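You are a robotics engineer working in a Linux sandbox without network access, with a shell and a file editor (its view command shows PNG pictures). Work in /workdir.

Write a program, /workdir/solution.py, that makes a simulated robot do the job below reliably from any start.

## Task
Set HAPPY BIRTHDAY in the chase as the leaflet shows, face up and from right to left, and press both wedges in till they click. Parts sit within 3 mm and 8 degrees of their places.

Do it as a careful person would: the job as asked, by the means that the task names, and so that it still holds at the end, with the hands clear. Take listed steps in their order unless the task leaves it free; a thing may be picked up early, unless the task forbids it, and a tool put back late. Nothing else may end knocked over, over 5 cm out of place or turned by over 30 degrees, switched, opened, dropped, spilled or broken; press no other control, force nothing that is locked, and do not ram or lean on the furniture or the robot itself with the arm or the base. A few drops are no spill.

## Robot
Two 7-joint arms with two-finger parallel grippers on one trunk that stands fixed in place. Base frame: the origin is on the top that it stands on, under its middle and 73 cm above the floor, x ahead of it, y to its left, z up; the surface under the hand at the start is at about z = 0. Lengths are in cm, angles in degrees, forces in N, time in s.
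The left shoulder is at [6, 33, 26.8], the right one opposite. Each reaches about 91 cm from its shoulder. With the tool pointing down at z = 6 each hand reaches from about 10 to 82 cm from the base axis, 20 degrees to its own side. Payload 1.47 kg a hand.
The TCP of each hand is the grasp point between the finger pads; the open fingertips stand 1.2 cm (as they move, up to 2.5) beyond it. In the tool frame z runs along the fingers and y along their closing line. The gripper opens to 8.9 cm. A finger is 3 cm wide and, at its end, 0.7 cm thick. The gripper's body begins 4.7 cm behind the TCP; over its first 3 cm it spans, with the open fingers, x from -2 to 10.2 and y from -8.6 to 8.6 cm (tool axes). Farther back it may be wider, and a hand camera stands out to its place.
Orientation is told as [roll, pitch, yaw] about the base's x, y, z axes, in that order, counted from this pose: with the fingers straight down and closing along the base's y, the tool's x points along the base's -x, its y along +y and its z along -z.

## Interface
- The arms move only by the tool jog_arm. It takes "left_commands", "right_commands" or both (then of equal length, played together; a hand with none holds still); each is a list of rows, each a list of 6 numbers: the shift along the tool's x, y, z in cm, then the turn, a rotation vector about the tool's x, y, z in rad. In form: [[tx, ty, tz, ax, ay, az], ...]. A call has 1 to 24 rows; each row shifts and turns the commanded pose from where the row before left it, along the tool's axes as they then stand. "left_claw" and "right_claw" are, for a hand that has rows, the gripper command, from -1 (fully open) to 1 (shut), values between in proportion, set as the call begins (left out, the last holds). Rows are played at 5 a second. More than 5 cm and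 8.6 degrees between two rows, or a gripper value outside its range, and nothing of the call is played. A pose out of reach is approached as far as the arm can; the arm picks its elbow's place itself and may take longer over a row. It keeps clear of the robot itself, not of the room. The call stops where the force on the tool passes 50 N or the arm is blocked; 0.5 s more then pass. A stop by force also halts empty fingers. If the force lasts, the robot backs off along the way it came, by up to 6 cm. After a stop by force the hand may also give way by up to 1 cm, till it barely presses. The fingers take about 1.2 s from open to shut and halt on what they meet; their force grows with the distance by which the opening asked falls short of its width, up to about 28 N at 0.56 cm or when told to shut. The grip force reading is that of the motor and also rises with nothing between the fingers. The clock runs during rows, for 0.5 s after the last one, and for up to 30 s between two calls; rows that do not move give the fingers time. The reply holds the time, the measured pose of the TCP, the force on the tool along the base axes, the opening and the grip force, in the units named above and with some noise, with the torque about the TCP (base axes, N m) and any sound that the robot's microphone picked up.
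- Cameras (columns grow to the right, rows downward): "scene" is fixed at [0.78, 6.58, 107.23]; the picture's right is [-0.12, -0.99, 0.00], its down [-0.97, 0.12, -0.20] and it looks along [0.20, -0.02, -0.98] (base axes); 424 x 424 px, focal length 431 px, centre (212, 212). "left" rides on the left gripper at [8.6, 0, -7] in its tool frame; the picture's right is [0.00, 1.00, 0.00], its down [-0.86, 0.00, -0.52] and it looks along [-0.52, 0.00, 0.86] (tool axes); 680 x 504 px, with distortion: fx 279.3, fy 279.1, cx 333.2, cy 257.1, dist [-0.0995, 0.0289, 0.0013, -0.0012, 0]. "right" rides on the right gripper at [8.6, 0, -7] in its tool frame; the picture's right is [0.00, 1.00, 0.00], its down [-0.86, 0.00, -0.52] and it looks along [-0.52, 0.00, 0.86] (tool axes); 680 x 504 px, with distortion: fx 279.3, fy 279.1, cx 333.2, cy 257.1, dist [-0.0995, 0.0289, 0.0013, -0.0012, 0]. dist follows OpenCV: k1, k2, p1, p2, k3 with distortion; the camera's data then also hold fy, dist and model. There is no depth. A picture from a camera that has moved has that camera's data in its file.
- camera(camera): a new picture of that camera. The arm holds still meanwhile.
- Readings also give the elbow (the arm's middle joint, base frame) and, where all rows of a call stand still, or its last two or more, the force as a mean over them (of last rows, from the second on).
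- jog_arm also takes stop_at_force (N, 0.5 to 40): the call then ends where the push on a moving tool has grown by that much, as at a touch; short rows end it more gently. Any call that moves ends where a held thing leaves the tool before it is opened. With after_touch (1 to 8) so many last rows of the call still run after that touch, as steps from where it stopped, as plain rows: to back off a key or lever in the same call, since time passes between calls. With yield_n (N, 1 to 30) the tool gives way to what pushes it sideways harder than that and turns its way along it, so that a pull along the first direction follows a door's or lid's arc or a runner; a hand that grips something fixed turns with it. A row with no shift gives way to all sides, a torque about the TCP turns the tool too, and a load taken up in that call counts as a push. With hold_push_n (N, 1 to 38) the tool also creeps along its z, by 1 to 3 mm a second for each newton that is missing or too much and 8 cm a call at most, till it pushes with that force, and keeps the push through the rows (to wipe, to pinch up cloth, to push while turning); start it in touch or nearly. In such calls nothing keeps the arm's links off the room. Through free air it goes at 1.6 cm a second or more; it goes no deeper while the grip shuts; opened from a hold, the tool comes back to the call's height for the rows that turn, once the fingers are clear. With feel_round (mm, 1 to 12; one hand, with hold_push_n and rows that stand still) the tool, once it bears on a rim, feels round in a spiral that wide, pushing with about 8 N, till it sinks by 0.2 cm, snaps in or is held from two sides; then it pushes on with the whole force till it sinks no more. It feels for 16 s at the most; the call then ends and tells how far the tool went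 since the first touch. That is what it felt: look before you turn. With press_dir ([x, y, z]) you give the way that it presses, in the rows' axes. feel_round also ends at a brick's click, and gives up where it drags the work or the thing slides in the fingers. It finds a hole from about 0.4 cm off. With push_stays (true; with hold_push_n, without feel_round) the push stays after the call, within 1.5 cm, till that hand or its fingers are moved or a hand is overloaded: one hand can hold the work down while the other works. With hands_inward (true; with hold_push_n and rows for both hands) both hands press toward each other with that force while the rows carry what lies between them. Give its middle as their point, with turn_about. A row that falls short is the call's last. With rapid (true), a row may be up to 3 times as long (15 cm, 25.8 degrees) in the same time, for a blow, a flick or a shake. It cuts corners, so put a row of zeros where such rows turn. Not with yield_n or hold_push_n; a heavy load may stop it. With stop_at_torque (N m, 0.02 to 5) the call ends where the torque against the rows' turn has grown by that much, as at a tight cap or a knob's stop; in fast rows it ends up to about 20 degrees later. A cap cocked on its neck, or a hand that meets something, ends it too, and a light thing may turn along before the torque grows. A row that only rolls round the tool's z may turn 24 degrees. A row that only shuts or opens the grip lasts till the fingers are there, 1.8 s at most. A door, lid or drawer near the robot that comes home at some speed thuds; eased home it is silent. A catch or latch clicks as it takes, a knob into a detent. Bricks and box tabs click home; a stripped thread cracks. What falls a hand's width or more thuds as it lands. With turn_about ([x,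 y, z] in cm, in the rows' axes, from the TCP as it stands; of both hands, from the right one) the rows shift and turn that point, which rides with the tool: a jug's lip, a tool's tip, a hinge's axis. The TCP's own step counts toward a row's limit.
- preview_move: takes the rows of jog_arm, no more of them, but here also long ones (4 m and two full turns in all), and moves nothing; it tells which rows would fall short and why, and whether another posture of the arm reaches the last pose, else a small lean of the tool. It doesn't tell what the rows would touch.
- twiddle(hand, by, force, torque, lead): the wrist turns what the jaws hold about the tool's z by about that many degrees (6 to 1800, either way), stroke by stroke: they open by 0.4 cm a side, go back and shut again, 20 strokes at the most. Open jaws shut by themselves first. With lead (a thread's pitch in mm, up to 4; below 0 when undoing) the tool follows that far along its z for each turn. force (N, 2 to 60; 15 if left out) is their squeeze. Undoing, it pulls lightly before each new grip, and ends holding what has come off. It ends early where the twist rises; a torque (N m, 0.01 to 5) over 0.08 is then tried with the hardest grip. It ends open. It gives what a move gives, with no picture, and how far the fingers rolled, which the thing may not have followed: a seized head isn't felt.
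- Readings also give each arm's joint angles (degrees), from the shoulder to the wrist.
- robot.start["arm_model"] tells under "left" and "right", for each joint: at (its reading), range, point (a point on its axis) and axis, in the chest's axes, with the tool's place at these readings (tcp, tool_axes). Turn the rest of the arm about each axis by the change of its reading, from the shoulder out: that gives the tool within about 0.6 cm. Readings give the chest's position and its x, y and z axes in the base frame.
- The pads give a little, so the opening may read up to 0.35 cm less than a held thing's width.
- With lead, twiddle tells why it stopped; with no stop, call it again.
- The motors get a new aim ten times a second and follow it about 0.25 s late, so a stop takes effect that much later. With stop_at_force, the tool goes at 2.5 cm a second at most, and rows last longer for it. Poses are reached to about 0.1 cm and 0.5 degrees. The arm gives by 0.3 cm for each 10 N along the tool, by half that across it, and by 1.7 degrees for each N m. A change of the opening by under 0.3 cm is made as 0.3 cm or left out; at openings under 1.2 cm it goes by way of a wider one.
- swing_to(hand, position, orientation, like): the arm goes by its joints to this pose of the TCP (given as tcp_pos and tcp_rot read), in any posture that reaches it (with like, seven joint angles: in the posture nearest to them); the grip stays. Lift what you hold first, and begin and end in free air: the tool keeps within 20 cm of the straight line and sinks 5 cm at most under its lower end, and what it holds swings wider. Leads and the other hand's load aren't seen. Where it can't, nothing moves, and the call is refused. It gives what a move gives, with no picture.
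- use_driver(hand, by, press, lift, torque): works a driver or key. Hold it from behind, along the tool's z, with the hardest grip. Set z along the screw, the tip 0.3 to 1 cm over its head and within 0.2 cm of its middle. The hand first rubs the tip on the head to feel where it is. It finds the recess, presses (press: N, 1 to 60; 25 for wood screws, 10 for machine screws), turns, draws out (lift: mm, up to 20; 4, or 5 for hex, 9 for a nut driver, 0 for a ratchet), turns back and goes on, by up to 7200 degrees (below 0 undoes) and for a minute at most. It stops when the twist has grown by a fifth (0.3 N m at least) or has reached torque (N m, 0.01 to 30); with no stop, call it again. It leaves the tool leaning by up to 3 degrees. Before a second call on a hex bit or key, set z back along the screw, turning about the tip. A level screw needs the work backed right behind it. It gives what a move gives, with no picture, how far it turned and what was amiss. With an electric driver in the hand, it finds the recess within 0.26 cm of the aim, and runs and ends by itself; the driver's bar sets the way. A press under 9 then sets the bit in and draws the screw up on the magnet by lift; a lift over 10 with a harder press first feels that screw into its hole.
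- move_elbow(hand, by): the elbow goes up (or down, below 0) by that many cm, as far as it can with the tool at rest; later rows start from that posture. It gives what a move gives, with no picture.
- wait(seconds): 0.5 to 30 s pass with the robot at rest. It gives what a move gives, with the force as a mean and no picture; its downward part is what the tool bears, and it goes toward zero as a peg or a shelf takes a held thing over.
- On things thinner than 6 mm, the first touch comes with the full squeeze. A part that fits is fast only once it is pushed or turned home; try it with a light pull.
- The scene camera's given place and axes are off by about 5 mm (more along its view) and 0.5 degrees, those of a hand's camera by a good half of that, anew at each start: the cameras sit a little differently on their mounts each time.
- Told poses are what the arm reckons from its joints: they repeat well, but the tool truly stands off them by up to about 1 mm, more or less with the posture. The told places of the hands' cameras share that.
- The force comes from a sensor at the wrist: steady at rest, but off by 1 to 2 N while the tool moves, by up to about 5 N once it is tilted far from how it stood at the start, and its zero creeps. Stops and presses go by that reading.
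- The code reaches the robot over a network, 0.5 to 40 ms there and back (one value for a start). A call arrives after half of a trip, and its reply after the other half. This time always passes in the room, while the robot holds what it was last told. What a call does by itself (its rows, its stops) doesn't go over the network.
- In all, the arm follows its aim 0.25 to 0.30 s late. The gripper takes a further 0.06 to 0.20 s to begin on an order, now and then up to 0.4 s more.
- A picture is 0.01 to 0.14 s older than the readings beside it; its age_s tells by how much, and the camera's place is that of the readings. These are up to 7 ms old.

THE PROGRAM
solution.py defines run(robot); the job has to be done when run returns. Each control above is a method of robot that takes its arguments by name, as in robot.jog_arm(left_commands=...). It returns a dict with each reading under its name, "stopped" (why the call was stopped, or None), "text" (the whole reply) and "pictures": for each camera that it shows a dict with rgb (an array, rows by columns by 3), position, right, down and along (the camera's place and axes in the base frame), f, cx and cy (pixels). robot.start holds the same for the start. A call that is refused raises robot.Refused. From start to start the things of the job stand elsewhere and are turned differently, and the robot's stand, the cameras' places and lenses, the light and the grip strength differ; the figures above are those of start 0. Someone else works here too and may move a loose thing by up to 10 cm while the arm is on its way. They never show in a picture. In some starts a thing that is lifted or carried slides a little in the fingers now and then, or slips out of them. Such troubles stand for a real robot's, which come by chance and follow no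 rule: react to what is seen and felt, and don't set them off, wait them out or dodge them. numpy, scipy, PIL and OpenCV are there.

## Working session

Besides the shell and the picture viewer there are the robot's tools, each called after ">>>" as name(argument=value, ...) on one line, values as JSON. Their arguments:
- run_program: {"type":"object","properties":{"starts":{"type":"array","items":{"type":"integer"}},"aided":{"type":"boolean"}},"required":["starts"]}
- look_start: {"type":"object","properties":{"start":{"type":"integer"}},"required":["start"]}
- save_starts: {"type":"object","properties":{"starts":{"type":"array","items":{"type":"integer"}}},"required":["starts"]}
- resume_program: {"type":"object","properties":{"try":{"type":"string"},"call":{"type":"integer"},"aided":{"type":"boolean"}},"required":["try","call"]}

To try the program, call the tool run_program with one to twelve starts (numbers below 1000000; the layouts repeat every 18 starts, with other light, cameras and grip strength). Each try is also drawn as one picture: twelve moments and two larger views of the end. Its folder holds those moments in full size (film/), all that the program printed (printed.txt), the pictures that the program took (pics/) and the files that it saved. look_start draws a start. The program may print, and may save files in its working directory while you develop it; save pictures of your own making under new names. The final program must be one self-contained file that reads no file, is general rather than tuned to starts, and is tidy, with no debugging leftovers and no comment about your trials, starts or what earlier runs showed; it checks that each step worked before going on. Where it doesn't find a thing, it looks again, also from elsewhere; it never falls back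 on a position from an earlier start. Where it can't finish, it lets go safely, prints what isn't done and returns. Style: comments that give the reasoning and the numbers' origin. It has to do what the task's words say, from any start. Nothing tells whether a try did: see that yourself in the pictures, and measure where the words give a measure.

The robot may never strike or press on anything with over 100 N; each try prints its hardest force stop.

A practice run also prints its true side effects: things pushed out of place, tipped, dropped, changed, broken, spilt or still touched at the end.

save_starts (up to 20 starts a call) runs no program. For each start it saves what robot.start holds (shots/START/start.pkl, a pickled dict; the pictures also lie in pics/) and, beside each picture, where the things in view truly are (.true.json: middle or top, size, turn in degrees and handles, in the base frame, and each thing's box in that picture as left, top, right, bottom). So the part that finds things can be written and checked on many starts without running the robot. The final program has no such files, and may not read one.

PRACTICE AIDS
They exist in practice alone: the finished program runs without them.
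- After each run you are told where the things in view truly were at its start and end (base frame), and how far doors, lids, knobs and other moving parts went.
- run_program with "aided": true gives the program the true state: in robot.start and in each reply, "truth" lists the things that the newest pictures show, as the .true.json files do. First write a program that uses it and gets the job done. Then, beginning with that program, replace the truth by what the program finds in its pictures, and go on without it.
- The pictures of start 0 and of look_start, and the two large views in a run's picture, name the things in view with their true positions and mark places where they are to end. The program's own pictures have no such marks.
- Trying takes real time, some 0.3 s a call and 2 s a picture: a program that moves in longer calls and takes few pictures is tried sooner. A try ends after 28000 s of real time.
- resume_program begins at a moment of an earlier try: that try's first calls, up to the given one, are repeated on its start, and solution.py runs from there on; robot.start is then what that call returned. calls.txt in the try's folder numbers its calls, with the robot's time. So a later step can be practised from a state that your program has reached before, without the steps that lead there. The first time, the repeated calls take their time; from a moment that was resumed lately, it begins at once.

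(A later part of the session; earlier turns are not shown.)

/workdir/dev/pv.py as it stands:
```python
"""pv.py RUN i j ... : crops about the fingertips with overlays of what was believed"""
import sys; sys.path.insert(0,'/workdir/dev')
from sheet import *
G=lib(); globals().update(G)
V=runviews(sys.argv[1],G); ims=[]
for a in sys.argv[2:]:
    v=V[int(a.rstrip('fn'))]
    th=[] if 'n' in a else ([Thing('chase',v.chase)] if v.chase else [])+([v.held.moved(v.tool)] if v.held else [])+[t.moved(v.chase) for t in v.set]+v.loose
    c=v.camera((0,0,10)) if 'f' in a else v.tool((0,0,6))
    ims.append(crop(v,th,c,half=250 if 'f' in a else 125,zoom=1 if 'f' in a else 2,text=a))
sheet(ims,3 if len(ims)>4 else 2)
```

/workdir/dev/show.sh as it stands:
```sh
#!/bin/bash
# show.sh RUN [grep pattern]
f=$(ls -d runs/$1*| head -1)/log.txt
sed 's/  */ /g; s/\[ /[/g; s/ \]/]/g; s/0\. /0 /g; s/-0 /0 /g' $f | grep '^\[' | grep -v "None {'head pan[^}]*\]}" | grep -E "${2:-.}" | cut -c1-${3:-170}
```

>>> run_program(starts=[0,3,10,12], aided=true)

```text
start 0: the program ran to its end; ended at 1639 s after 1009 calls; force stops 0; side effects: none; picture: runs/028_start0/film.png
truly, at the start (base frame, cm): type chase middle [30.4, -0.1, 1.9], turned -104.0 degrees; spacing bar middle [47.9, 11.7, 1.6], turned -80.0 degrees; star block middle [37.5, -14.5, 2.1], turned 178.0 degrees; letter h block middle [41.5, 29.7, 2.1], turned -77.0 degrees; letter a block middle [15.8, 7.9, 1.2], turned -41.0 degrees; letter p block middle [38.6, 23.2, 2.1], turned 95.0 degrees; letter p block middle [46.5, -30.3, 2.1], turned -71.0 degrees; letter y block middle [10.4, 19.2, 1.2], turned -121.0 degrees; star block middle [21.8, 34.4, 2.1], turned -71.0 degrees; letter b block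 middle [32.9, 32.7, 2.1], turned -65.0 degrees; letter i block middle [43.4, -20.5, 2.1], turned 28.0 degrees; letter r block middle [21.8, -14.6, 2.1], turned 15.0 degrees; letter t block middle [21.8, -28.0, 2.1], turned 178.0 degrees; letter h block middle [46.1, -34.8, 2.1], turned 89.0 degrees; letter d block middle [39.1, -36.7, 2.1], turned -70.0 degrees; letter a block middle [32.1, -36.7, 2.1], turned -58.0 degrees
truly, at the end (base frame, cm): type chase middle [30.4, -0.1, 1.9], turned -104.0 degrees; spacing bar middle [30.4, -0.2, 2.7], turned 76.0 degrees; star block middle [30.8, -7.5, 3.2], turned 76.0 degrees; letter h block middle [28.3, 0.3, 3.2], turned -104.0 degrees; letter a block middle [31.8, -3.3, 3.2], turned -104.0 degrees; letter p block middle [32.3, -1.4, 3.2], turned -104.0 degrees; letter p block middle [32.8, 0.6, 3.2], turned -104.0 degrees; letter y block middle [29.8, 6.1, 3.2], turned -104.0 degrees; star block middle [33.9, 4.8, 3.2], turned 76.0 degrees; letter b block middle [26.5, -6.8, 3.2], turned -104.0 degrees; letter i block middle [26.9, -5.2, 3.2], turned -104.0 degrees; letter r block middle [27.3, -3.6, 3.2], turned -104.0 degrees; letter t block middle [27.8, -1.6, 3.2], turned -104.0 degrees; letter h block middle [31.3, -5.3, 3.2], turned -104.0 degrees; letter d block middle [28.8, 2.2, 3.2], turned -104.0 degrees; letter a block middle [29.3, 4.2, 3.2], turned -104.0 degrees
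Trying again: the star slipped out of the fingers
Trying again: the H slipped out of the fingers
Trying again: the P slipped out of the fingers
Trying again: neither hand can take the block
Trying again: neither hand can take the block
Trying again: neither hand can take the block
Trying again: the right arm has no way there
Trying again: the right arm has no way there
Trying again: the B slipped out of the fingers
Trying again: the T slipped out of the fingers
Trying again: the A slipped out of the fingers
Trying again: the right arm has no way there
Trying again: the wedge slipped out of the fingers
HAPPY BIRTHDAY is set and both wedges have clicked.

start 3: the program ran to its end; ended at 1410 s after 872 calls; force stops 0; side effects: none; picture: runs/028_start3/film.png
truly, at the start (base frame, cm): type chase middle [29.5, 3.0, 1.9], turned -90.0 degrees; spacing bar middle [45.6, 23.7, 1.6], turned 76.0 degrees; star block middle [42.8, 6.3, 2.1], turned -49.0 degrees; letter h block middle [32.0, 38.3, 2.1], turned -47.0 degrees; letter a block middle [12.6, 0.1, 1.2], turned 28.0 degrees; letter p block middle [41.1, 39.0, 2.1], turned -79.0 degrees; letter p block middle [45.0, -28.9, 2.1], turned -79.0 degrees; letter y block middle [21.0, 28.9, 2.1], turned -9.0 degrees; star block middle [22.8, 36.0, 2.1], turned -152.0 degrees; letter b block middle [34.3, 32.4, 2.1], turned -85.0 degrees; letter i block middle [45.9, -16.7, 2.1], turned -180.0 degrees; letter r block middle [21.0, -1.2, 2.1], turned 94.0 degrees; letter t block middle [23.3, -12.1, 2.1], turned 55.0 degrees; letter h block middle [45.5, -21.0, 2.1], turned 109.0 degrees; letter d block middle [43.8, -33.0, 2.1], turned 172.0 degrees; letter a block middle [33.6, -32.0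, 2.1], turned -54.0 degrees
truly, at the end (base frame, cm): type chase middle [29.5, 3.0, 1.9], turned -90.0 degrees; spacing bar middle [29.5, 2.9, 2.7], turned -90.0 degrees; star block middle [31.7, 8.5, 3.2], turned 90.0 degrees; letter h block middle [27.3, 2.8, 3.2], turned 90.0 degrees; letter a block middle [27.3, 6.8, 3.2], turned -90.0 degrees; letter p block middle [31.7, 4.2, 3.2], turned -90.0 degrees; letter p block middle [31.7, 2.2, 3.2], turned -90.0 degrees; letter y block middle [27.3, 8.8, 3.2], turned -90.0 degrees; star block middle [31.7, -4.1, 3.2], turned -90.0 degrees; letter b block middle [27.3, -4.4, 3.2], turned -90.0 degrees; letter i block middle [27.3, -2.8, 3.2], turned 90.0 degrees; letter r block middle [27.3, -1.1, 3.2], turned -90.0 degrees; letter t block middle [27.3, 0.9, 3.2], turned -90.0 degrees; letter h block middle [31.7, -1.8, 3.2], turned -90.0 degrees; letter d block middle [27.3, 4.8, 3.2], turned -90.0 degrees; letter a block middle [31.7, 0.2, 3.2], turned -90.0 degrees
Trying again: the star slipped out of the fingers
Trying again: the P slipped out of the fingers
Trying again: the star slipped out of the fingers
Trying again: the R slipped out of the fingers
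Trying again: the D slipped out of the fingers
Trying again: neither hand can take the D
Trying again: the wedge slipped out of the fingers
HAPPY BIRTHDAY is set and both wedges have clicked.

start 10: the program ran to its end; ended at 2117 s after 1272 calls; force stops 0; side effects: none; picture: runs/028_start10/film.png
truly, at the start (base frame, cm): type chase middle [29.5, -12.0, 1.9], turned -90.0 degrees; spacing bar middle [31.0, -26.8, 1.6], turned -8.0 degrees; star block middle [48.3, -27.1, 2.1], turned 35.0 degrees; letter h block middle [30.3, 22.6, 2.1], turned 7.0 degrees; letter a block middle [21.4, -0.2, 2.1], turned 126.0 degrees; letter p block middle [47.4, 21.8, 2.1], turned 134.0 degrees; letter p block middle [45.4, -47.1, 2.1], turned -5.0 degrees; star block middle [22.3, 26.9, 1.2], turned -96.0 degrees; letter b block middle [38.2, 13.2, 2.1], turned 69.0 degrees; letter i block middle [47.7, -8.7, 2.1], turned 104.0 degrees; letter t block middle [21.4, -37.5, 2.1], turned -54.0 degrees; letter h block middle [48.3, -37.2, 2.1], turned 134.0 degrees; letter d block middle [43.2, -38.6, 2.1], turned 89.0 degrees; letter a block middle [37.6, -44.5, 2.1], turned 132.0 degrees; letter y block middle [31.5, 10.9, 2.1], turned -96.0 degrees; locking wedge middle [35.6, 3.8, 1.6], turned -174.0 degrees
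truly, at the end (base frame, cm): type chase middle [29.8, -11.9, 1.9], turned -90.0 degrees; spacing bar middle [29.8, -11.9, 2.7], turned 90.0 degrees; star block middle [32.0, -6.3, 3.2], turned 90.0 degrees; letter h block middle [27.6, -12.0, 3.2], turned -90.0 degrees; letter a block middle [31.9, -14.7, 3.2], turned -90.0 degrees; letter p block middle [31.9, -12.7, 3.2], turned -90.0 degrees; letter p block middle [31.9, -10.7, 3.2], turned -90.0 degrees; letter y block middle [22.2, -4.4, 1.9], turned 180.0 degrees; star block middle [31.9, -19.0, 3.2], turned -90.0 degrees; letter b block middle [27.5, -19.3, 3.2], turned -90.0 degrees; letter i block middle [27.5, -17.6, 3.2], turned -90.0 degrees; letter r block middle [27.6, -16.0, 3.2], turned -90.0 degrees; letter t block middle [27.6, -14.0, 3.2], turned -90.0 degrees; letter h block middle [31.9, -16.7, 3.2], turned -90.0 degrees; letter d block middle [27.6, -10.0, 3.2], turned -90.0 degrees; letter a block middle [27.7, -7.8, 3.0], turned -46.0 degrees
Trying again: the star slipped out of the fingers
Trying again: the P slipped out of the fingers
Trying again: the star slipped out of the fingers
Trying again: the R slipped out of the fingers
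Trying again: the D slipped out of the fingers
Trying again: the left arm has no way there
Trying again: the left arm has no way there
Trying again: the wedge slipped out of the fingers
Trying again: the wedge has not clicked
Trying again: the wedge has not clicked
Trying again: the wedge has not clicked
Trying again: the wedge has not clicked
Trying again: the wedge has not clicked
Trying again: the wedge has not clicked
Trying again: the wedge has not clicked
Trying again: the wedge has not clicked
Trying again: the wedge has not clicked
Trying again: the wedge has not clicked
Trying again: the wedge has not clicked
Trying again: the wedge has not clicked
Trying again: the wedge has not clicked
Trying again: the wedge has not clicked
Trying again: the wedge has not clicked
Trying again: the wedge has not clicked
Trying again: the wedge has not clicked
Trying again: the wedge has not clicked
Trying again: the wedge has not clicked
Trying again: the wedge has not clicked
Trying again: the wedge has not clicked
Trying again: the wedge has not clicked
Trying again: the wedge has not clicked
Trying again: the wedge has not clicked
Trying again: the wedge has not clicked
Trying again: the wedge has not clicked
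Trying again: the wedge has not clicked
Not done: A, Y, wedge.

start 12: the program ran to its end; ended at 2057 s after 1250 calls; force stops 0; side effects: none; picture: runs/028_start12/film.png
truly, at the start (base frame, cm): type chase middle [29.5, -12.0, 1.9], turned -90.0 degrees; spacing bar middle [47.8, -19.8, 1.6], turned -87.0 degrees; star block middle [39.2, -30.6, 2.1], turned -95.0 degrees; letter h block middle [32.0, 21.0, 2.1], turned 28.0 degrees; letter a block middle [11.8, -13.0, 1.2], turned -100.0 degrees; letter p block middle [41.8, 22.9, 2.1], turned 135.0 degrees; letter p block middle [44.0, -38.7, 2.1], turned 74.0 degrees; letter y block middle [17.7, 23.6, 1.2], turned 1.0 degrees; star block middle [19.1, 12.4, 1.2], turned -92.0 degrees; letter b block middle [47.4, 16.6, 2.1], turned 178.0 degrees; letter i block middle [38.4, -24.3, 2.1], turned -173.0 degrees; letter r block middle [28.2, -40.8, 2.1], turned -59.0 degrees; letter t block middle [15.7, -19.8, 1.2], turned 0.0 degrees; letter h block middle [31.0, -47.4, 2.1], turned -84.0 degrees; letter d block middle [39.0, -44.5, 2.1], turned -49.0 degrees; letter a block middle [47.1, -44.8, 2.1], turned -126.0 degrees
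truly, at the end (base frame, cm): type chase middle [29.5, -12.0, 1.9], turned -90.0 degrees; spacing bar middle [29.5, -12.1, 2.7], turned 90.0 degrees; star block middle [31.7, -6.5, 3.2], turned -90.0 degrees; letter h block middle [31.7, -16.8, 3.2], turned -90.0 degrees; letter a block middle [27.4, -8.1, 3.2], turned -90.0 degrees; letter p block middle [31.7, -12.8, 3.2], turned -90.0 degrees; letter p block middle [31.7, -10.8, 3.2], turned -90.0 degrees; letter y block middle [27.3, -6.1, 3.2], turned -90.0 degrees; star block middle [31.7, -19.1, 3.2], turned 90.0 degrees; letter b block middle [27.4, -19.4, 3.2], turned -90.0 degrees; letter i block middle [27.4, -17.8, 3.2], turned 90.0 degrees; letter r block middle [27.4, -16.1, 3.2], turned -90.0 degrees; letter t block middle [27.4, -14.1, 3.2], turned -90.0 degrees; letter h block middle [27.4, -12.1, 3.2], turned -90.0 degrees; letter d block middle [27.4, -10.1, 3.2], turned -90.0 degrees; letter a block middle [31.7, -14.8, 3.2], turned -90.0 degrees
Trying again: the star slipped out of the fingers
Trying again: the P slipped out of the fingers
Trying again: the P slipped out of the fingers
Trying again: the star slipped out of the fingers
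Trying again: the star slipped out of the fingers
Trying again: the R slipped out of the fingers
Trying again: the R slipped out of the fingers
Trying again: the D slipped out of the fingers
Trying again: the wedge slipped out of the fingers
Giving up: the wedge is nowhere to be found
Not done: P, Y, wedge.
```

```bash
cd /workdir; dev/show.sh 028_start10 '.' 160 | awk '/DROPPED/{n++} n>=6' | grep -v "chase 0\|press\|gripped False\|wedge top\|not clicked" | head -60
```

```text
[843 p164 1413s] DROPPED [31.75 -1.96 9.14] [-10.18 2.1 7.14]
[857 p170 1438s] examined [31.74 4.68 2.05] 5 [('A', 0.49), ('D', 0.23), ('wedge', 0.66), ('narrow block', 0.45)]
[861 p171 1455s] pick wedge left True 0.66 [0 0.03 0.02 0.11 -0.01 0.] [31.84 4.58 1.6] True 2.4
[870 p172 1469s] held 0.51 0.51 [0 0.01 -0.02 0.02 0.03 0.]
[872 p172 1473s] feel [-0.93 0.35 0.05] True [-0.88 0.37 0.94] F [0.2 -0.2 0.5]
[874 p172 1477s] feel [-0.93 -0.5 1.1] True [-0.9 -0.34 1.11] F [0.59 1.4 0.1]
[875 p172 1481s] feel [0.3 -0.29 1.1] True [0.1 -0.31 1.09] F [-1.6 0.19 0.8]
[876 p172 1484s] feel [0.03 -0.29 0.05] False [0.09 -0.27 0.11] F [-1.51 1.89 1.1]
[879 p173 1486s] sits wedge [1.83 0.21]
[887 p174 1497s] ! jog_arm None {'heard': 'snap'}
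[899 p179 1525s] examined [23.66 0.98 2.15] 5 [('B', 0.52), ('A', 0.37), ('wedge', 0.64), ('narrow block', 0.48)]
[903 p180 1547s] pick wedge left True 0.64 [0.02 0 0.07 0 -0.03 0.] [23.71 0.96 2.15] False 4.1
[913 p181 1559s] held 0.7 0.7 [0.04 -0.01 0.03 0.01 -0.02 -0.33]
[914 p181 1563s] put [0 0.04 0.04 -0.11 0.14 -0.13]
[920 p182 1572s] pick wedge left True 0.64 [0 -0.13 -0.07 0.67 0 -0.] [40.22 2.91 1.6] True 2.1
[930 p183 1585s] held 0.57 0.57 [-0.01 0.01 -0.02 0.01 0.12 0.]
[932 p183 1589s] feel [-0.5 -0.35 0.05] True [-0.43 -0.31 0.87] F [0.6 0 0.7]
[934 p183 1592s] feel [-0.5 0.5 1.1] True [-0.5 0.05 1.05] F [0.61 -1.49 -0.3]
[935 p183 1596s] feel [0.3 0 1.1] True [0.15 -0.03 1.09] F [-2.6 -0.32 0.2]
[936 p183 1598s] feel [0.09 0 0.05] False [0.06 0.01 0.13] F [-0.9 -0.01 0.6]
[939 p184 1600s] sits wedge [1.48 0.24]
[1267 p212 2112s] sits bar [1.61 -0.]
[1267 p212 2112s] sits star [1.77 -0.04]
[1267 p212 2112s] sits H [1.67 -0.02]
[1267 p212 2112s] sits A [1.68 0.02]
[1267 p212 2112s] sits P [1.72 0.01]
[1267 p212 2112s] sits P [1.65 0.02]
[1267 p212 2112s] sits Y [1.62 0.01]
[1267 p212 2112s] sits star [1.5 0.01]
[1267 p212 2112s] sits B [1.64 -0.05]
[1267 p212 2112s] sits I [1.55 -0.04]
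[1267 p212 2112s] sits R [1.67 -0.01]
[1267 p212 2112s] sits T [1.56 -0.01]
[1267 p212 2112s] sits H [1.52 -0.04]
[1267 p212 2112s] sits D [1.58 -0.04]
[1267 p212 2112s] sits A 0
[1267 p212 2112s] sits Y 0
[1267 p212 2112s] sits wedge [1.68 -0.03]
[1269 p213 2115s] sits A 0
[1269 p213 2115s] sits Y 0
[1272 p215 2117s] end
```

```bash
cd /workdir && dev/show.sh 028_start12 '.' 180 | awk '/wedge slipped/{n++} n>=1' | grep -v "chase 0\|press\|gripped False" | head -40
```

```text
[1089 p252 1812s] TROUBLE the wedge slipped out of the fingers
[1089 p252 1812s] DROPPED [29.8 -6.16 9.14] [-5.89 0.39 7.14]
[1101 p258 1824s] astray merit 1.3 [-6.4 -3. 3.6]
[1101 p258 1824s] astray (np.float64(0.31), array([-5.52, -2.09, 3.8]), array([-51.7 , 59.05, 69.17]))
[1111 p263 1851s] examined [39.27 -2.5 1.6] 5 [('star', 0.45), ('A', 0.36), ('wedge', 0.79), ('narrow block', 0.49)]
[1115 p264 1866s] pick wedge right True 0.79 [0 0.08 0.12 0.36 0 0.] [39.38 -2.64 1.6] True 3.1
[1127 p265 1878s] held 0.66 0.85 [-0.29 -0.03 0.05 0 8.83 0.]
[1129 p265 1882s] feel [-0.46 0.35 0.23] True [-0.51 0.31 1.1] F [-1. 0.8 1.1]
[1131 p265 1886s] feel [-0.46 -0.5 1.1] True [-0.44 -0.1 1.07] F [-0.89 2.4 0.5]
[1132 p265 1889s] feel [0.3 -0.05 1.1] False [0.17 -0.01 1.13] F [-2.8 1.01 0.2]
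[1133 p265 1891s] feel [0.23 -0.05 0.05] False [0.16 -0.01 0.14] F [-2.7 0.91 1.4]
[1136 p266 1894s] sits wedge [1.77 0.22]
[1142 p267 1904s] wedge top [0 0.01 0.13]
[1144 p267 1906s] ! jog_arm None {'heard': 'snap'}
[1145 p267 1909s] looking for wedge [] []
[1161 p275 1926s] looking for wedge [] []
[1171 p280 1937s] astray merit 1.82 [-6.7 -2.7 3.6]
[1171 p280 1937s] astray (np.float64(0.27), array([-6.72, -1.76, 4.54]), array([-25.31, 85.76, 98.69]))
[1171 p280 1937s] looking for wedge [] []
[1201 p292 1986s] examined [58.4 33.6 1.1] 3 [('T', 0.27), ('A', 0.37), ('wedge', 0.0), ('wide block', 0.66)]
[1211 p296 2001s] examined [57.2 25.8 1.1] 4 [('A', 0.44), ('P', 0.31), ('wedge', 0.0), ('narrow block', 0.16)]
[1211 p296 2001s] looking for wedge ['wide block'] []
[1227 p304 2026s] looking for wedge ['wide block'] []
[1243 p312 2047s] looking for wedge ['wide block'] []
[1245 p313 2050s] sits bar [1.6 -1.]
[1245 p313 2050s] sits star [1.71 -0.04]
[1245 p313 2050s] sits H [1.55 -0.04]
[1245 p313 2050s] sits A [1.53 0.04]
[1245 p313 2050s] sits P [1.61 -1.94]
[1245 p313 2050s] sits P [1.56 0.05]
[1245 p313 2050s] sits Y [1.56 -0.08]
[1245 p313 2050s] sits star [1.57 0.03]
[1245 p313 2050s] sits B [1.53 -0.04]
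[1245 p313 2050s] sits I [1.44 -0.06]
[1245 p313 2050s] sits R [1.56 0.02]
[1245 p313 2050s] sits T [1.45 0.02]
[1245 p313 2050s] sits H [1.43 0.05]
[1245 p313 2050s] sits D [1.44 0.04]
[1245 p313 2050s] sits A [1.49 0.03]
[1245 p313 2050s] sits Y 0
```

```bash
cd /workdir && python3 dev/pv.py 028_start10 163n 164fn 171n 182n 183n 184n && cp tmp/a.png tmp/b.png; dev/show.sh 028_start10 '.' 160 | awk '/p18[45] /' | head -20; python3 dev/pv.py 028_start12 253n 254n 255n 256n 257n 312n
```

```text
[939 p184 1600s] chase 0.83 [0 0.02 0.01 0.03 0.02 0.06]
[939 p184 1600s] sits wedge [1.48 0.24]
[944 p185 1608s] chase 0.82 [0.12 -0.02 -0.08 0.02 0.04 0.36]
[946 p185 1612s] wedge top [-0.02 -0.01 -0.22]
[947 p185 1614s] press 10 [0.01 0.02 -1.21] [-0.8 -3.2 9.5] None
[948 p185 1616s] press 18 [-0.04 -0.22 -1.32] [0.3 -3.8 17.] None
[949 p185 1618s] press 26 [-0.03 -0.26 -1.34] [0.2 -2.2 25.3] None
[950 p185 1619s] press 32 [-0.02 -0.3 -1.33] [0 -2.9 32.9] None
[951 p185 1621s] press 38 [-0.03 -0.33 -1.34] [0.2 0.6 35.1] None
[952 p185 1623s] press 38 [-0.01 -0.6 -1.56] [0.2 -4.7 36.7] None
[953 p185 1624s] TROUBLE the wedge has not clicked
```

View /workdir/tmp/b.png

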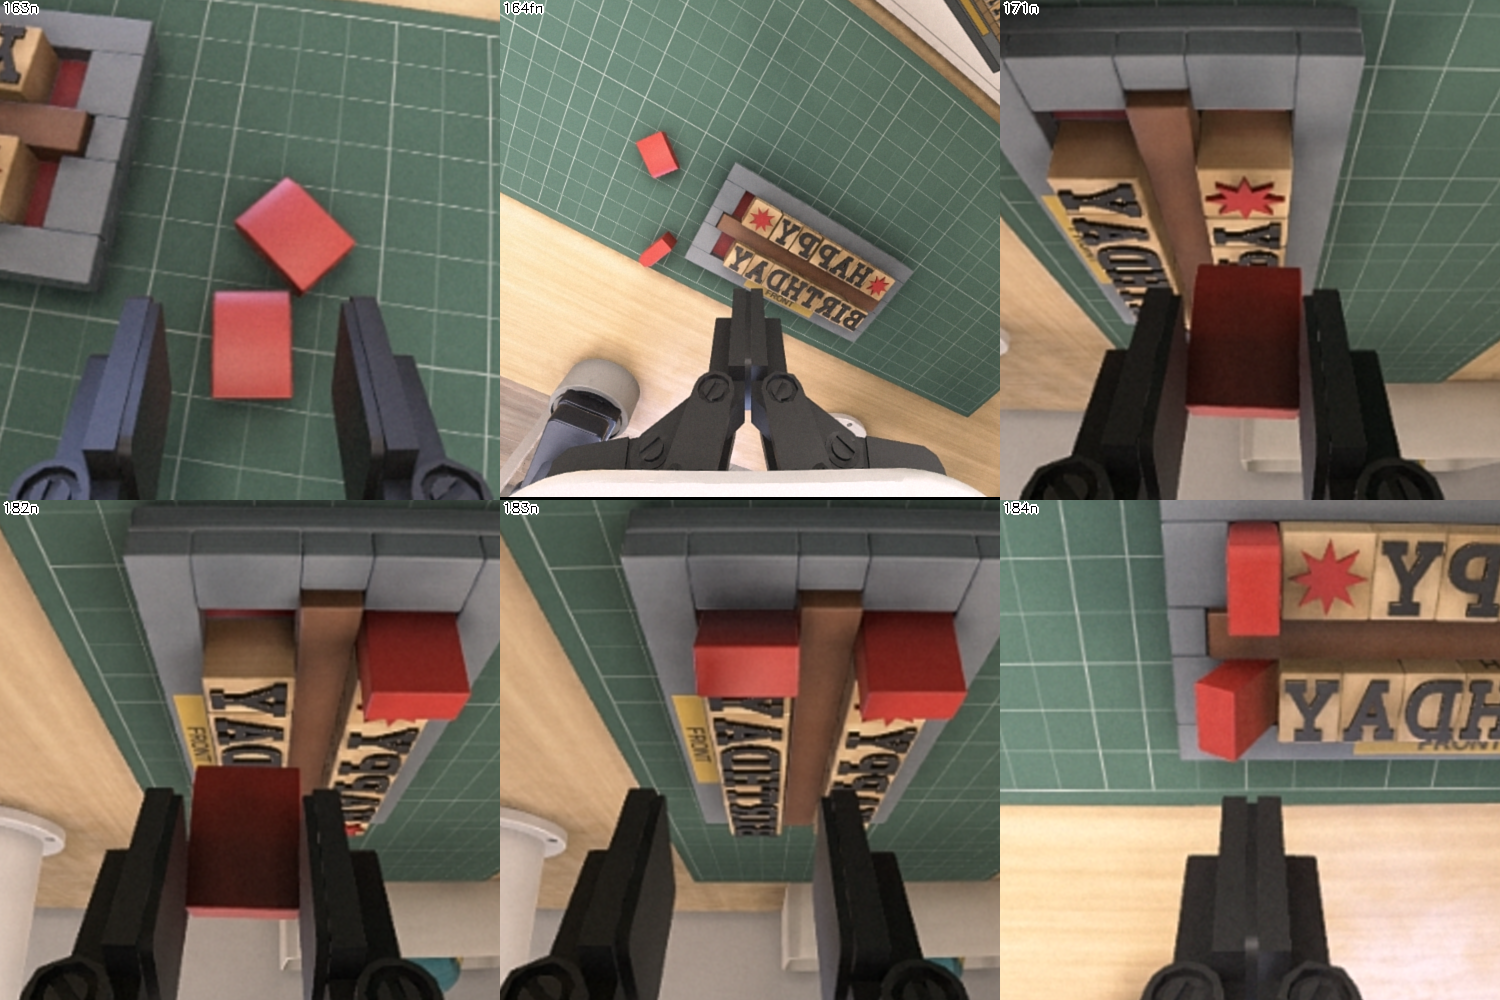

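View /workdir/tmp/a.png

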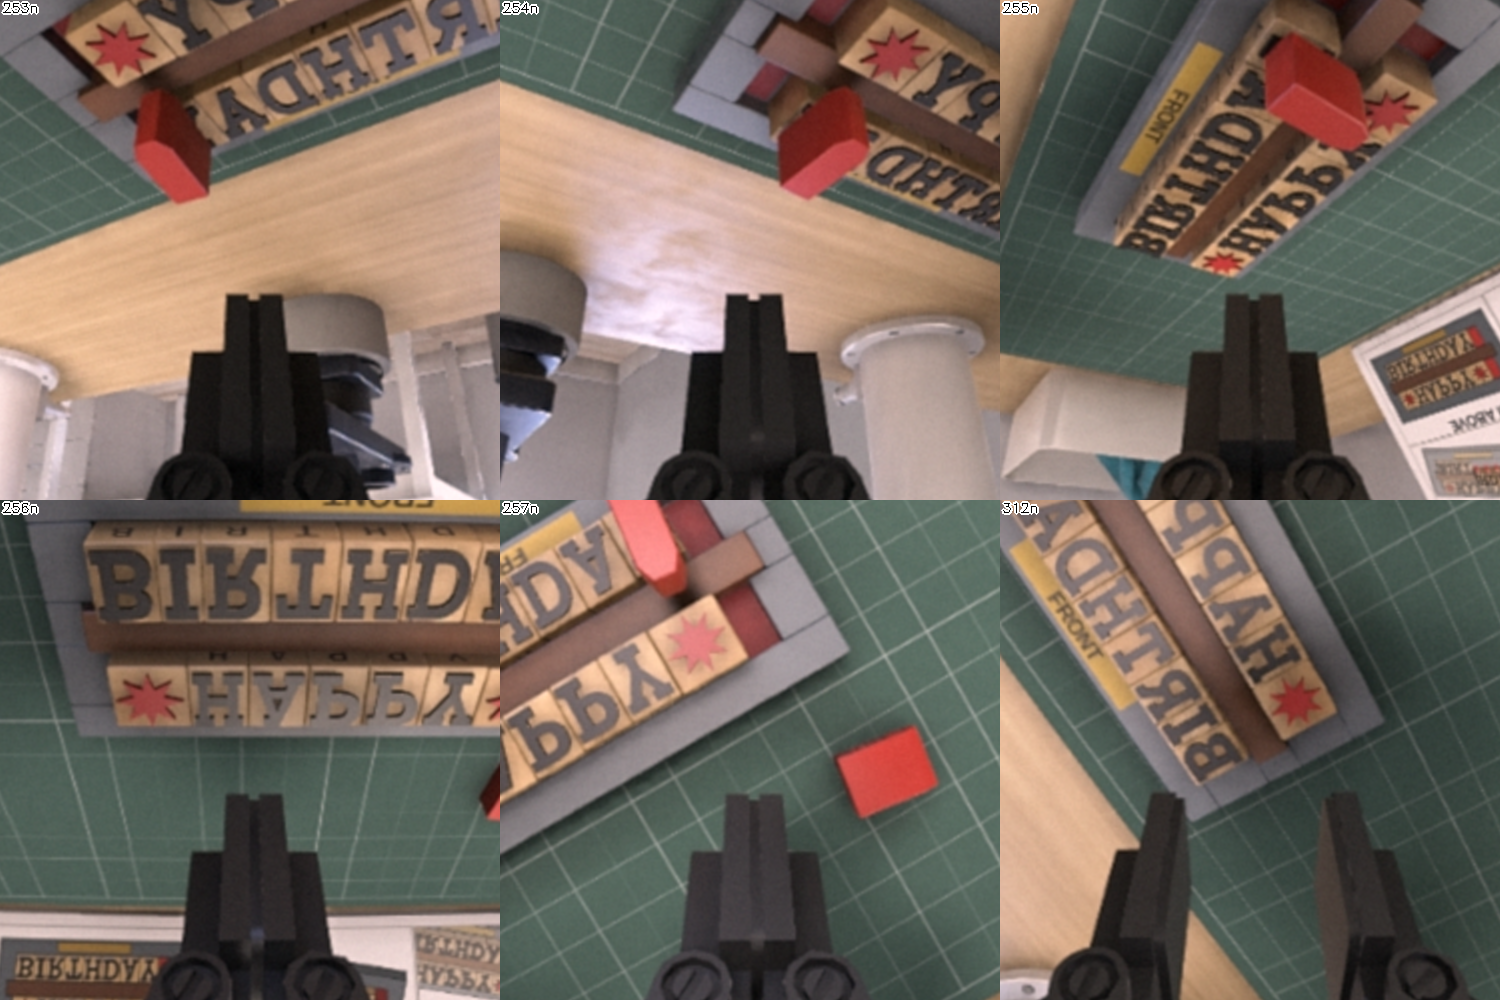

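```bash
cd /workdir && for n in 0 3 10 12; do echo == $n; dev/show.sh 028_start$n 'DROPPED|astray|make room|no way|neither|refused|other posture|looking for' 150 | sed 's/np.float64//; s/array//g' | cut -c1-125 | awk '/wedge/{w++} {print}' | head -44; done | grep -v 'astray None' | head -120
```

```text
== 0
[94 p27 140s] ! other posture [57. 22. 0 111. 0 47. -42.] [57. 28. -1. 103. 1. 50 -125.]
[94 p27 141s] DROPPED [37.71 -14.48 7.05] [12.25 10.43 5.05]
[143 p33 218s] DROPPED [29.48 -5.98 8.26] [5.96 0.44 6.26]
[155 p39 233s] astray merit 4.29 [5. -2.7 1.2]
[155 p39 233s] astray ((0.5), ([5.22, -2.05, 1.72]), ([-41.59, 38.77, 87.41]))
[253 p51 388s] DROPPED [30.56 2.61 8.74] [-2.65 -0.53 6.74]
[265 p57 402s] astray merit 3.69 [-1.9 3. 1.5]
[265 p57 402s] astray ((0.72), ([-1.47, 2.52, 1.26]), ([22.38, 87.91, 22.55]))
[265 p57 402s] make room block [33.23 0.72 3.26] []
[275 p62 424s] astray merit 4.04 [-1.9 3. 1.5]
[275 p62 424s] astray ((0.63), ([-1.44, 2.61, 1.49]), ([29.01, -0.06, -0.68]))
[275 p62 424s] TROUBLE neither hand can take the block
[275 p62 424s] make room block [33.31 0.68 3.49] []
[285 p67 446s] astray merit 3.99 [-1.9 3. 1.8]
[285 p67 446s] astray ((0.63), ([-1.43, 2.61, 1.51]), ([29.03, 0.36, -0.84]))
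[285 p67 446s] TROUBLE neither hand can take the block
[285 p67 446s] make room block [33.31 0.67 3.51] []
[295 p72 470s] astray merit 4.04 [-1.9 3. 1.5]
[295 p72 470s] astray ((0.63), ([-1.44, 2.61, 1.55]), ([29.55, 0.11, -0.41]))
[295 p72 470s] TROUBLE neither hand can take the block
[309 p74 508s] looking for P ['wedge', 'wedge', 'D', 'B', 'A', 'R', 'T', 'Y', 'star', 'I', 'Y', 'block', 'block'] []
[319 p79 522s] looking for P ['wedge', 'wedge', 'D', 'B', 'A', 'R', 'T', 'Y', 'star', 'I', 'Y', 'block', 'block'] []
[371 p89 610s] ! refused swing_to [11. 20 9.] [40 32. 50 112. -32. 51. 46.]
[373 p89 612s] ! refused swing_to [11. 20 9.] [40 32. 50 112. -32. 51. 46.]
[375 p89 613s] ! refused swing_to [11. 20 9.] [40 32. 50 112. -32. 51. 46.]
[376 p89 613s] TROUBLE the right arm has no way there
[378 p89 614s] ! refused swing_to [11. 20 9.] [40 32. 50 112. -32. 51. -134.]
[380 p89 616s] ! refused swing_to [11. 20 9.] [40 32. 50 112. -32. 51. -134.]
[382 p89 618s] ! refused swing_to [11. 20 9.] [40 32. 50 112. -32. 51. -134.]
[384 p89 619s] ! refused swing_to [11. 20 9.] [40 32. 50 112. -32. 51. -134.]
[385 p89 619s] TROUBLE the right arm has no way there
[389 p89 625s] ! refused swing_to [9. 11. 9.] [43. -54. 50 173. 47. 58. 84.]
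[391 p89 626s] ! refused swing_to [9. 11. 9.] [43. -54. 50 173. 47. 58. 84.]
[393 p89 627s] ! refused swing_to [9. 11. 9.] [43. -54. 50 173. 47. 58. 84.]
[458 p96 718s] DROPPED [28.11 -6.14 8.28] [6.42 -0.86 6.28]
[470 p102 732s] astray merit 4.01 [4.7 -2.4 0.9]
[470 p102 732s] astray ((0.55), ([5.03, -2.03, 1.63]), ([46.18, 81.55, 51.22]))
[485 p104 770s] looking for B ['wedge', 'wedge', 'D', 'A', 'R', 'T', 'I', 'Y', 'block', 'block'] []
[593 p121 937s] DROPPED [29.1 -2.1 8.28] [2.32 -0.87 6.28]
[605 p127 953s] astray merit 4.23 [-4.3 -2.4 0.9]
[605 p127 953s] astray ((0.43), ([-4.12, -2.07, 1.57]), ([-24.9 , 23.69, 90.55]))
[619 p129 989s] looking for T ['wedge', 'wedge', 'D', 'A', 'Y', 'block', 'block'] [([19.4 , -10.56, 1.1])]
[622 p130 993s] looking for T ['wedge', 'wedge', 'D', 'A', 'Y', 'block', 'block'] []
[673 p140 1074s] looking for H ['wedge', 'wedge', 'D', 'A', 'Y', 'block'] []
== 3
[68 p20 107s] DROPPED [32.66 -4.37 8.78] [7.32 3.06 6.78]
[80 p26 123s] astray merit 4.73 [8.6 3. 1.5]
[80 p26 123s] astray ((0.79), ([8.45, 2.39, 1.9]), ([0.08, -0.63, 95.89]))
[181 p38 283s] DROPPED [30.41 1.79 8.75] [1.15 0.9 6.75]
[193 p44 297s] astray merit 4.83 [-3.1 4.2 1.8]
[193 p44 297s] astray ((0.71), ([-3.11, 4.02, 1.71]), ([-43.96, 81.98, 44.8]))
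[211 p47 339s] looking for P ['wedge', 'wedge', 'Y', 'B', 'T', 'H', 'A', 'I', 'D', 'R', 'Y', 'star', 'block'] []
[263 p57 421s] looking for P ['wedge', 'wedge', 'Y', 'B', 'T', 'H', 'A', 'I', 'D', 'R', 'Y', 'star'] []
[350 p73 553s] DROPPED [32.83 9.22 8.81] [-6.22 3.36 6.81]
[362 p79 567s] astray merit 3.89 [-5.8 3. 1.2]
[362 p79 567s] astray ((0.72), ([-6.1 , 2.6 , 1.53]), ([26.58, -26.66, 86.63]))
[380 p85 603s] astray merit 4.27 [-5.8 3. 1.2]
[380 p85 603s] astray ((0.59), ([-5.99, 2.69, 1.78]), ([32.69, -34.74, 85.47]))
[396 p87 643s] looking for star ['wedge', 'wedge', 'B', 'T', 'H', 'A', 'I', 'D', 'R', 'Y', 'wide block'] []
[497 p103 792s] DROPPED [26.9 -3.13 8.2] [6.09 -2.64 6.2]
[600 p116 947s] DROPPED [25.13 6.53 8.58] [-3.59 -4.44 6.58]
[605 p118 960s] looking for D ['wedge', 'wedge', 'A', 'Y'] []
[622 p127 983s] make room D [24.36 6.33 1.97] []
[632 p132 997s] astray merit 3.19 [-3.7 -4.2 2.7]
[632 p132 997s] astray ((0.57), ([-3.66, -4.43, 1.99]), ([3.15, 90.07, -2.34]))
[632 p132 997s] TROUBLE neither hand can take the D
[647 p134 1037s] looking for D ['wedge', 'wedge', 'A', 'Y', 'block'] []
[764 p156 1224s] DROPPED [33.38 9.92 8.95] [-6.92 3.91 6.95]
== 10
[76 p22 131s] DROPPED [32.98 -20.66 8.21] [8.59 3.51 6.21]
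[88 p28 145s] astray merit 4.94 [8.6 3.9 1.8]
[88 p28 145s] astray ((0.8), ([8.49, 3.94, 1.82]), ([-0.34, -0.43, 15.9]))
[201 p45 332s] DROPPED [32.87 -13.89 8.83] [1.82 3.27 6.83]
[288 p57 450s] looking for star ['wedge', 'wedge', 'A', 'D', 'H', 'T', 'I', 'R', 'Y', 'wide block'] []
[311 p63 486s] DROPPED [30.39 -6.41 8.48] [-5.69 0.76 6.48]
[323 p69 499s] astray merit 3.35 [-6.4 3. 1.5]
[323 p69 499s] astray ((0.73), ([-7.01, 2.33, 1.63]), ([22.87, -22.18, 89.41]))
[339 p71 541s] looking for star ['wedge', 'wedge', 'A', 'D', 'H', 'T', 'I', 'R', 'Y', 'wide block'] []
[349 p76 556s] looking for star ['wedge', 'wedge', 'A', 'D', 'H', 'T', 'I', 'R', 'Y', 'wide block'] []
[368 p78 607s] looking for star ['wedge', 'wedge', 'A', 'D', 'H', 'T', 'I', 'R', 'Y', 'wide block'] []
[416 p88 687s] looking for B ['wedge', 'wedge', 'A', 'D', 'H', 'T', 'I', 'R', 'Y'] []
[513 p105 833s] DROPPED [26.04 -17.65 8.7] [5.63 -3.52 6.7]
[525 p111 846s] astray merit 3.58 [-3.1 -2.4 0.6]
[525 p111 846s] astray ((0.79), ([-2.91, -2.12, 1.13]), ([76.52, 54.09, 54.57]))
[539 p113 885s] looking for R ['wedge', 'wedge', 'A', 'D', 'H', 'T', 'Y', 'block'] []
[665 p132 1068s] DROPPED [25.63 -11.96 8.91] [-0.15 -3.93 6.91]
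[677 p138 1082s] astray merit 3.98 [5.6 -6.3 0.6]
[677 p138 1082s] astray ((0.72), ([5.81, -6.57, -0.28]), ([-0.8 , -89.64, -1.84]))
[677 p138 1082s] looking for D ['wedge', 'wedge', 'A', 'Y', 'block'] []
[691 p143 1139s] ! refused swing_to [21. -18. 9.] [41. 31. 50 116. -69. 65. 128.]
[692 p143 1139s] TROUBLE the left arm has no way there
[693 p143 1139s] ! refused swing_to [21. -18. 9.] [41. 31. 50 116. -69. 65. -52.]
[695 p143 1162s] ! refused swing_to [21. -18. 9.] [41. 31. 50 116. -69. 65. -52.]
[697 p143 1163s] ! refused swing_to [21. -18. 9.] [41. 31. 50 116. -69. 65. -52.]
[699 p143 1164s] ! refused swing_to [21. -18. 9.] [41. 31. 50 116. -69. 65. -52.]
[700 p143 1164s] TROUBLE the left arm has no way there
[843 p164 1413s] DROPPED [31.75 -1.96 9.14] [-10.18 2.1 7.14]
== 12
[79 p22 127s] DROPPED [30.27 -19.97 8.24] [7.96 0.81 6.24]
[91 p28 143s] astray merit 4.92 [7.7 3.3 2.1]
[91 p28 143s] astray ((0.51), ([7.69, 3.18, 2.46]), ([1.14, -0.78, 15.69]))
[208 p45 330s] DROPPED [33.73 -14.66 8.54] [2.6 4.28 6.54]
[220 p51 344s] astray merit 4.4 [-0.1 6.3 0.6]
[220 p51 344s] astray ((0.74), ([-0.11, 6.93, -0.21]), ([1.74, 88.72, -1.8]))
[230 p52 370s] DROPPED [37.35 8.66 7.47] [-20.72 7.96 5.47]
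[254 p56 403s] looking for P ['wedge', 'D', 'B', 'R', 'H', 'Y', 'T', 'I', 'A', 'Y', 'block', 'wedge'] [([42.41, 4.78, 2.])]
[266 p62 420s] looking for P ['wedge', 'D', 'B', 'R', 'H', 'Y', 'T', 'I', 'A', 'Y', 'block', 'wedge', 'star'] []
[281 p68 474s] looking for P ['wedge', 'D', 'B', 'R', 'H', 'Y', 'T', 'I', 'A', 'Y', 'wedge', 'star'] []
[422 p99 688s] DROPPED [29.39 -8.01 8.88] [-4.07 -0.09 6.88]
[434 p105 701s] astray merit 3.53 [-7.3 -3. 2.4]
[434 p105 701s] astray ((0.75), ([-7.13, -2.37, 1.56]), ([111.72, 26.46, 111.37]))
[450 p107 744s] looking for star ['wedge', 'D', 'B', 'R', 'H', 'Y', 'T', 'I', 'A', 'wedge', 'wide block'] []
[509 p118 862s] DROPPED [38.83 2.87 7.36] [-14.9 9.4 5.36]
[604 p130 997s] DROPPED [27.76 -14.93 8.44] [2.9 -1.64 6.44]
[616 p136 1010s] astray merit 0.8 [-7.6 -2.7 1.2]
[616 p136 1010s] astray ((0.21), ([-6.78, -2.38, 1.61]), ([-83.43, -10.64, 135.44]))
[616 p136 1010s] looking for R ['wedge', 'D', 'H', 'Y', 'T', 'A', 'wedge'] [([16.16, -13.53, 1.1])]
[631 p142 1045s] looking for R ['wedge', 'D', 'H', 'Y', 'T', 'A', 'wedge', 'block'] []
[649 p144 1091s] looking for R ['wedge', 'D', 'H', 'Y', 'T', 'A', 'wedge', 'block'] []
```

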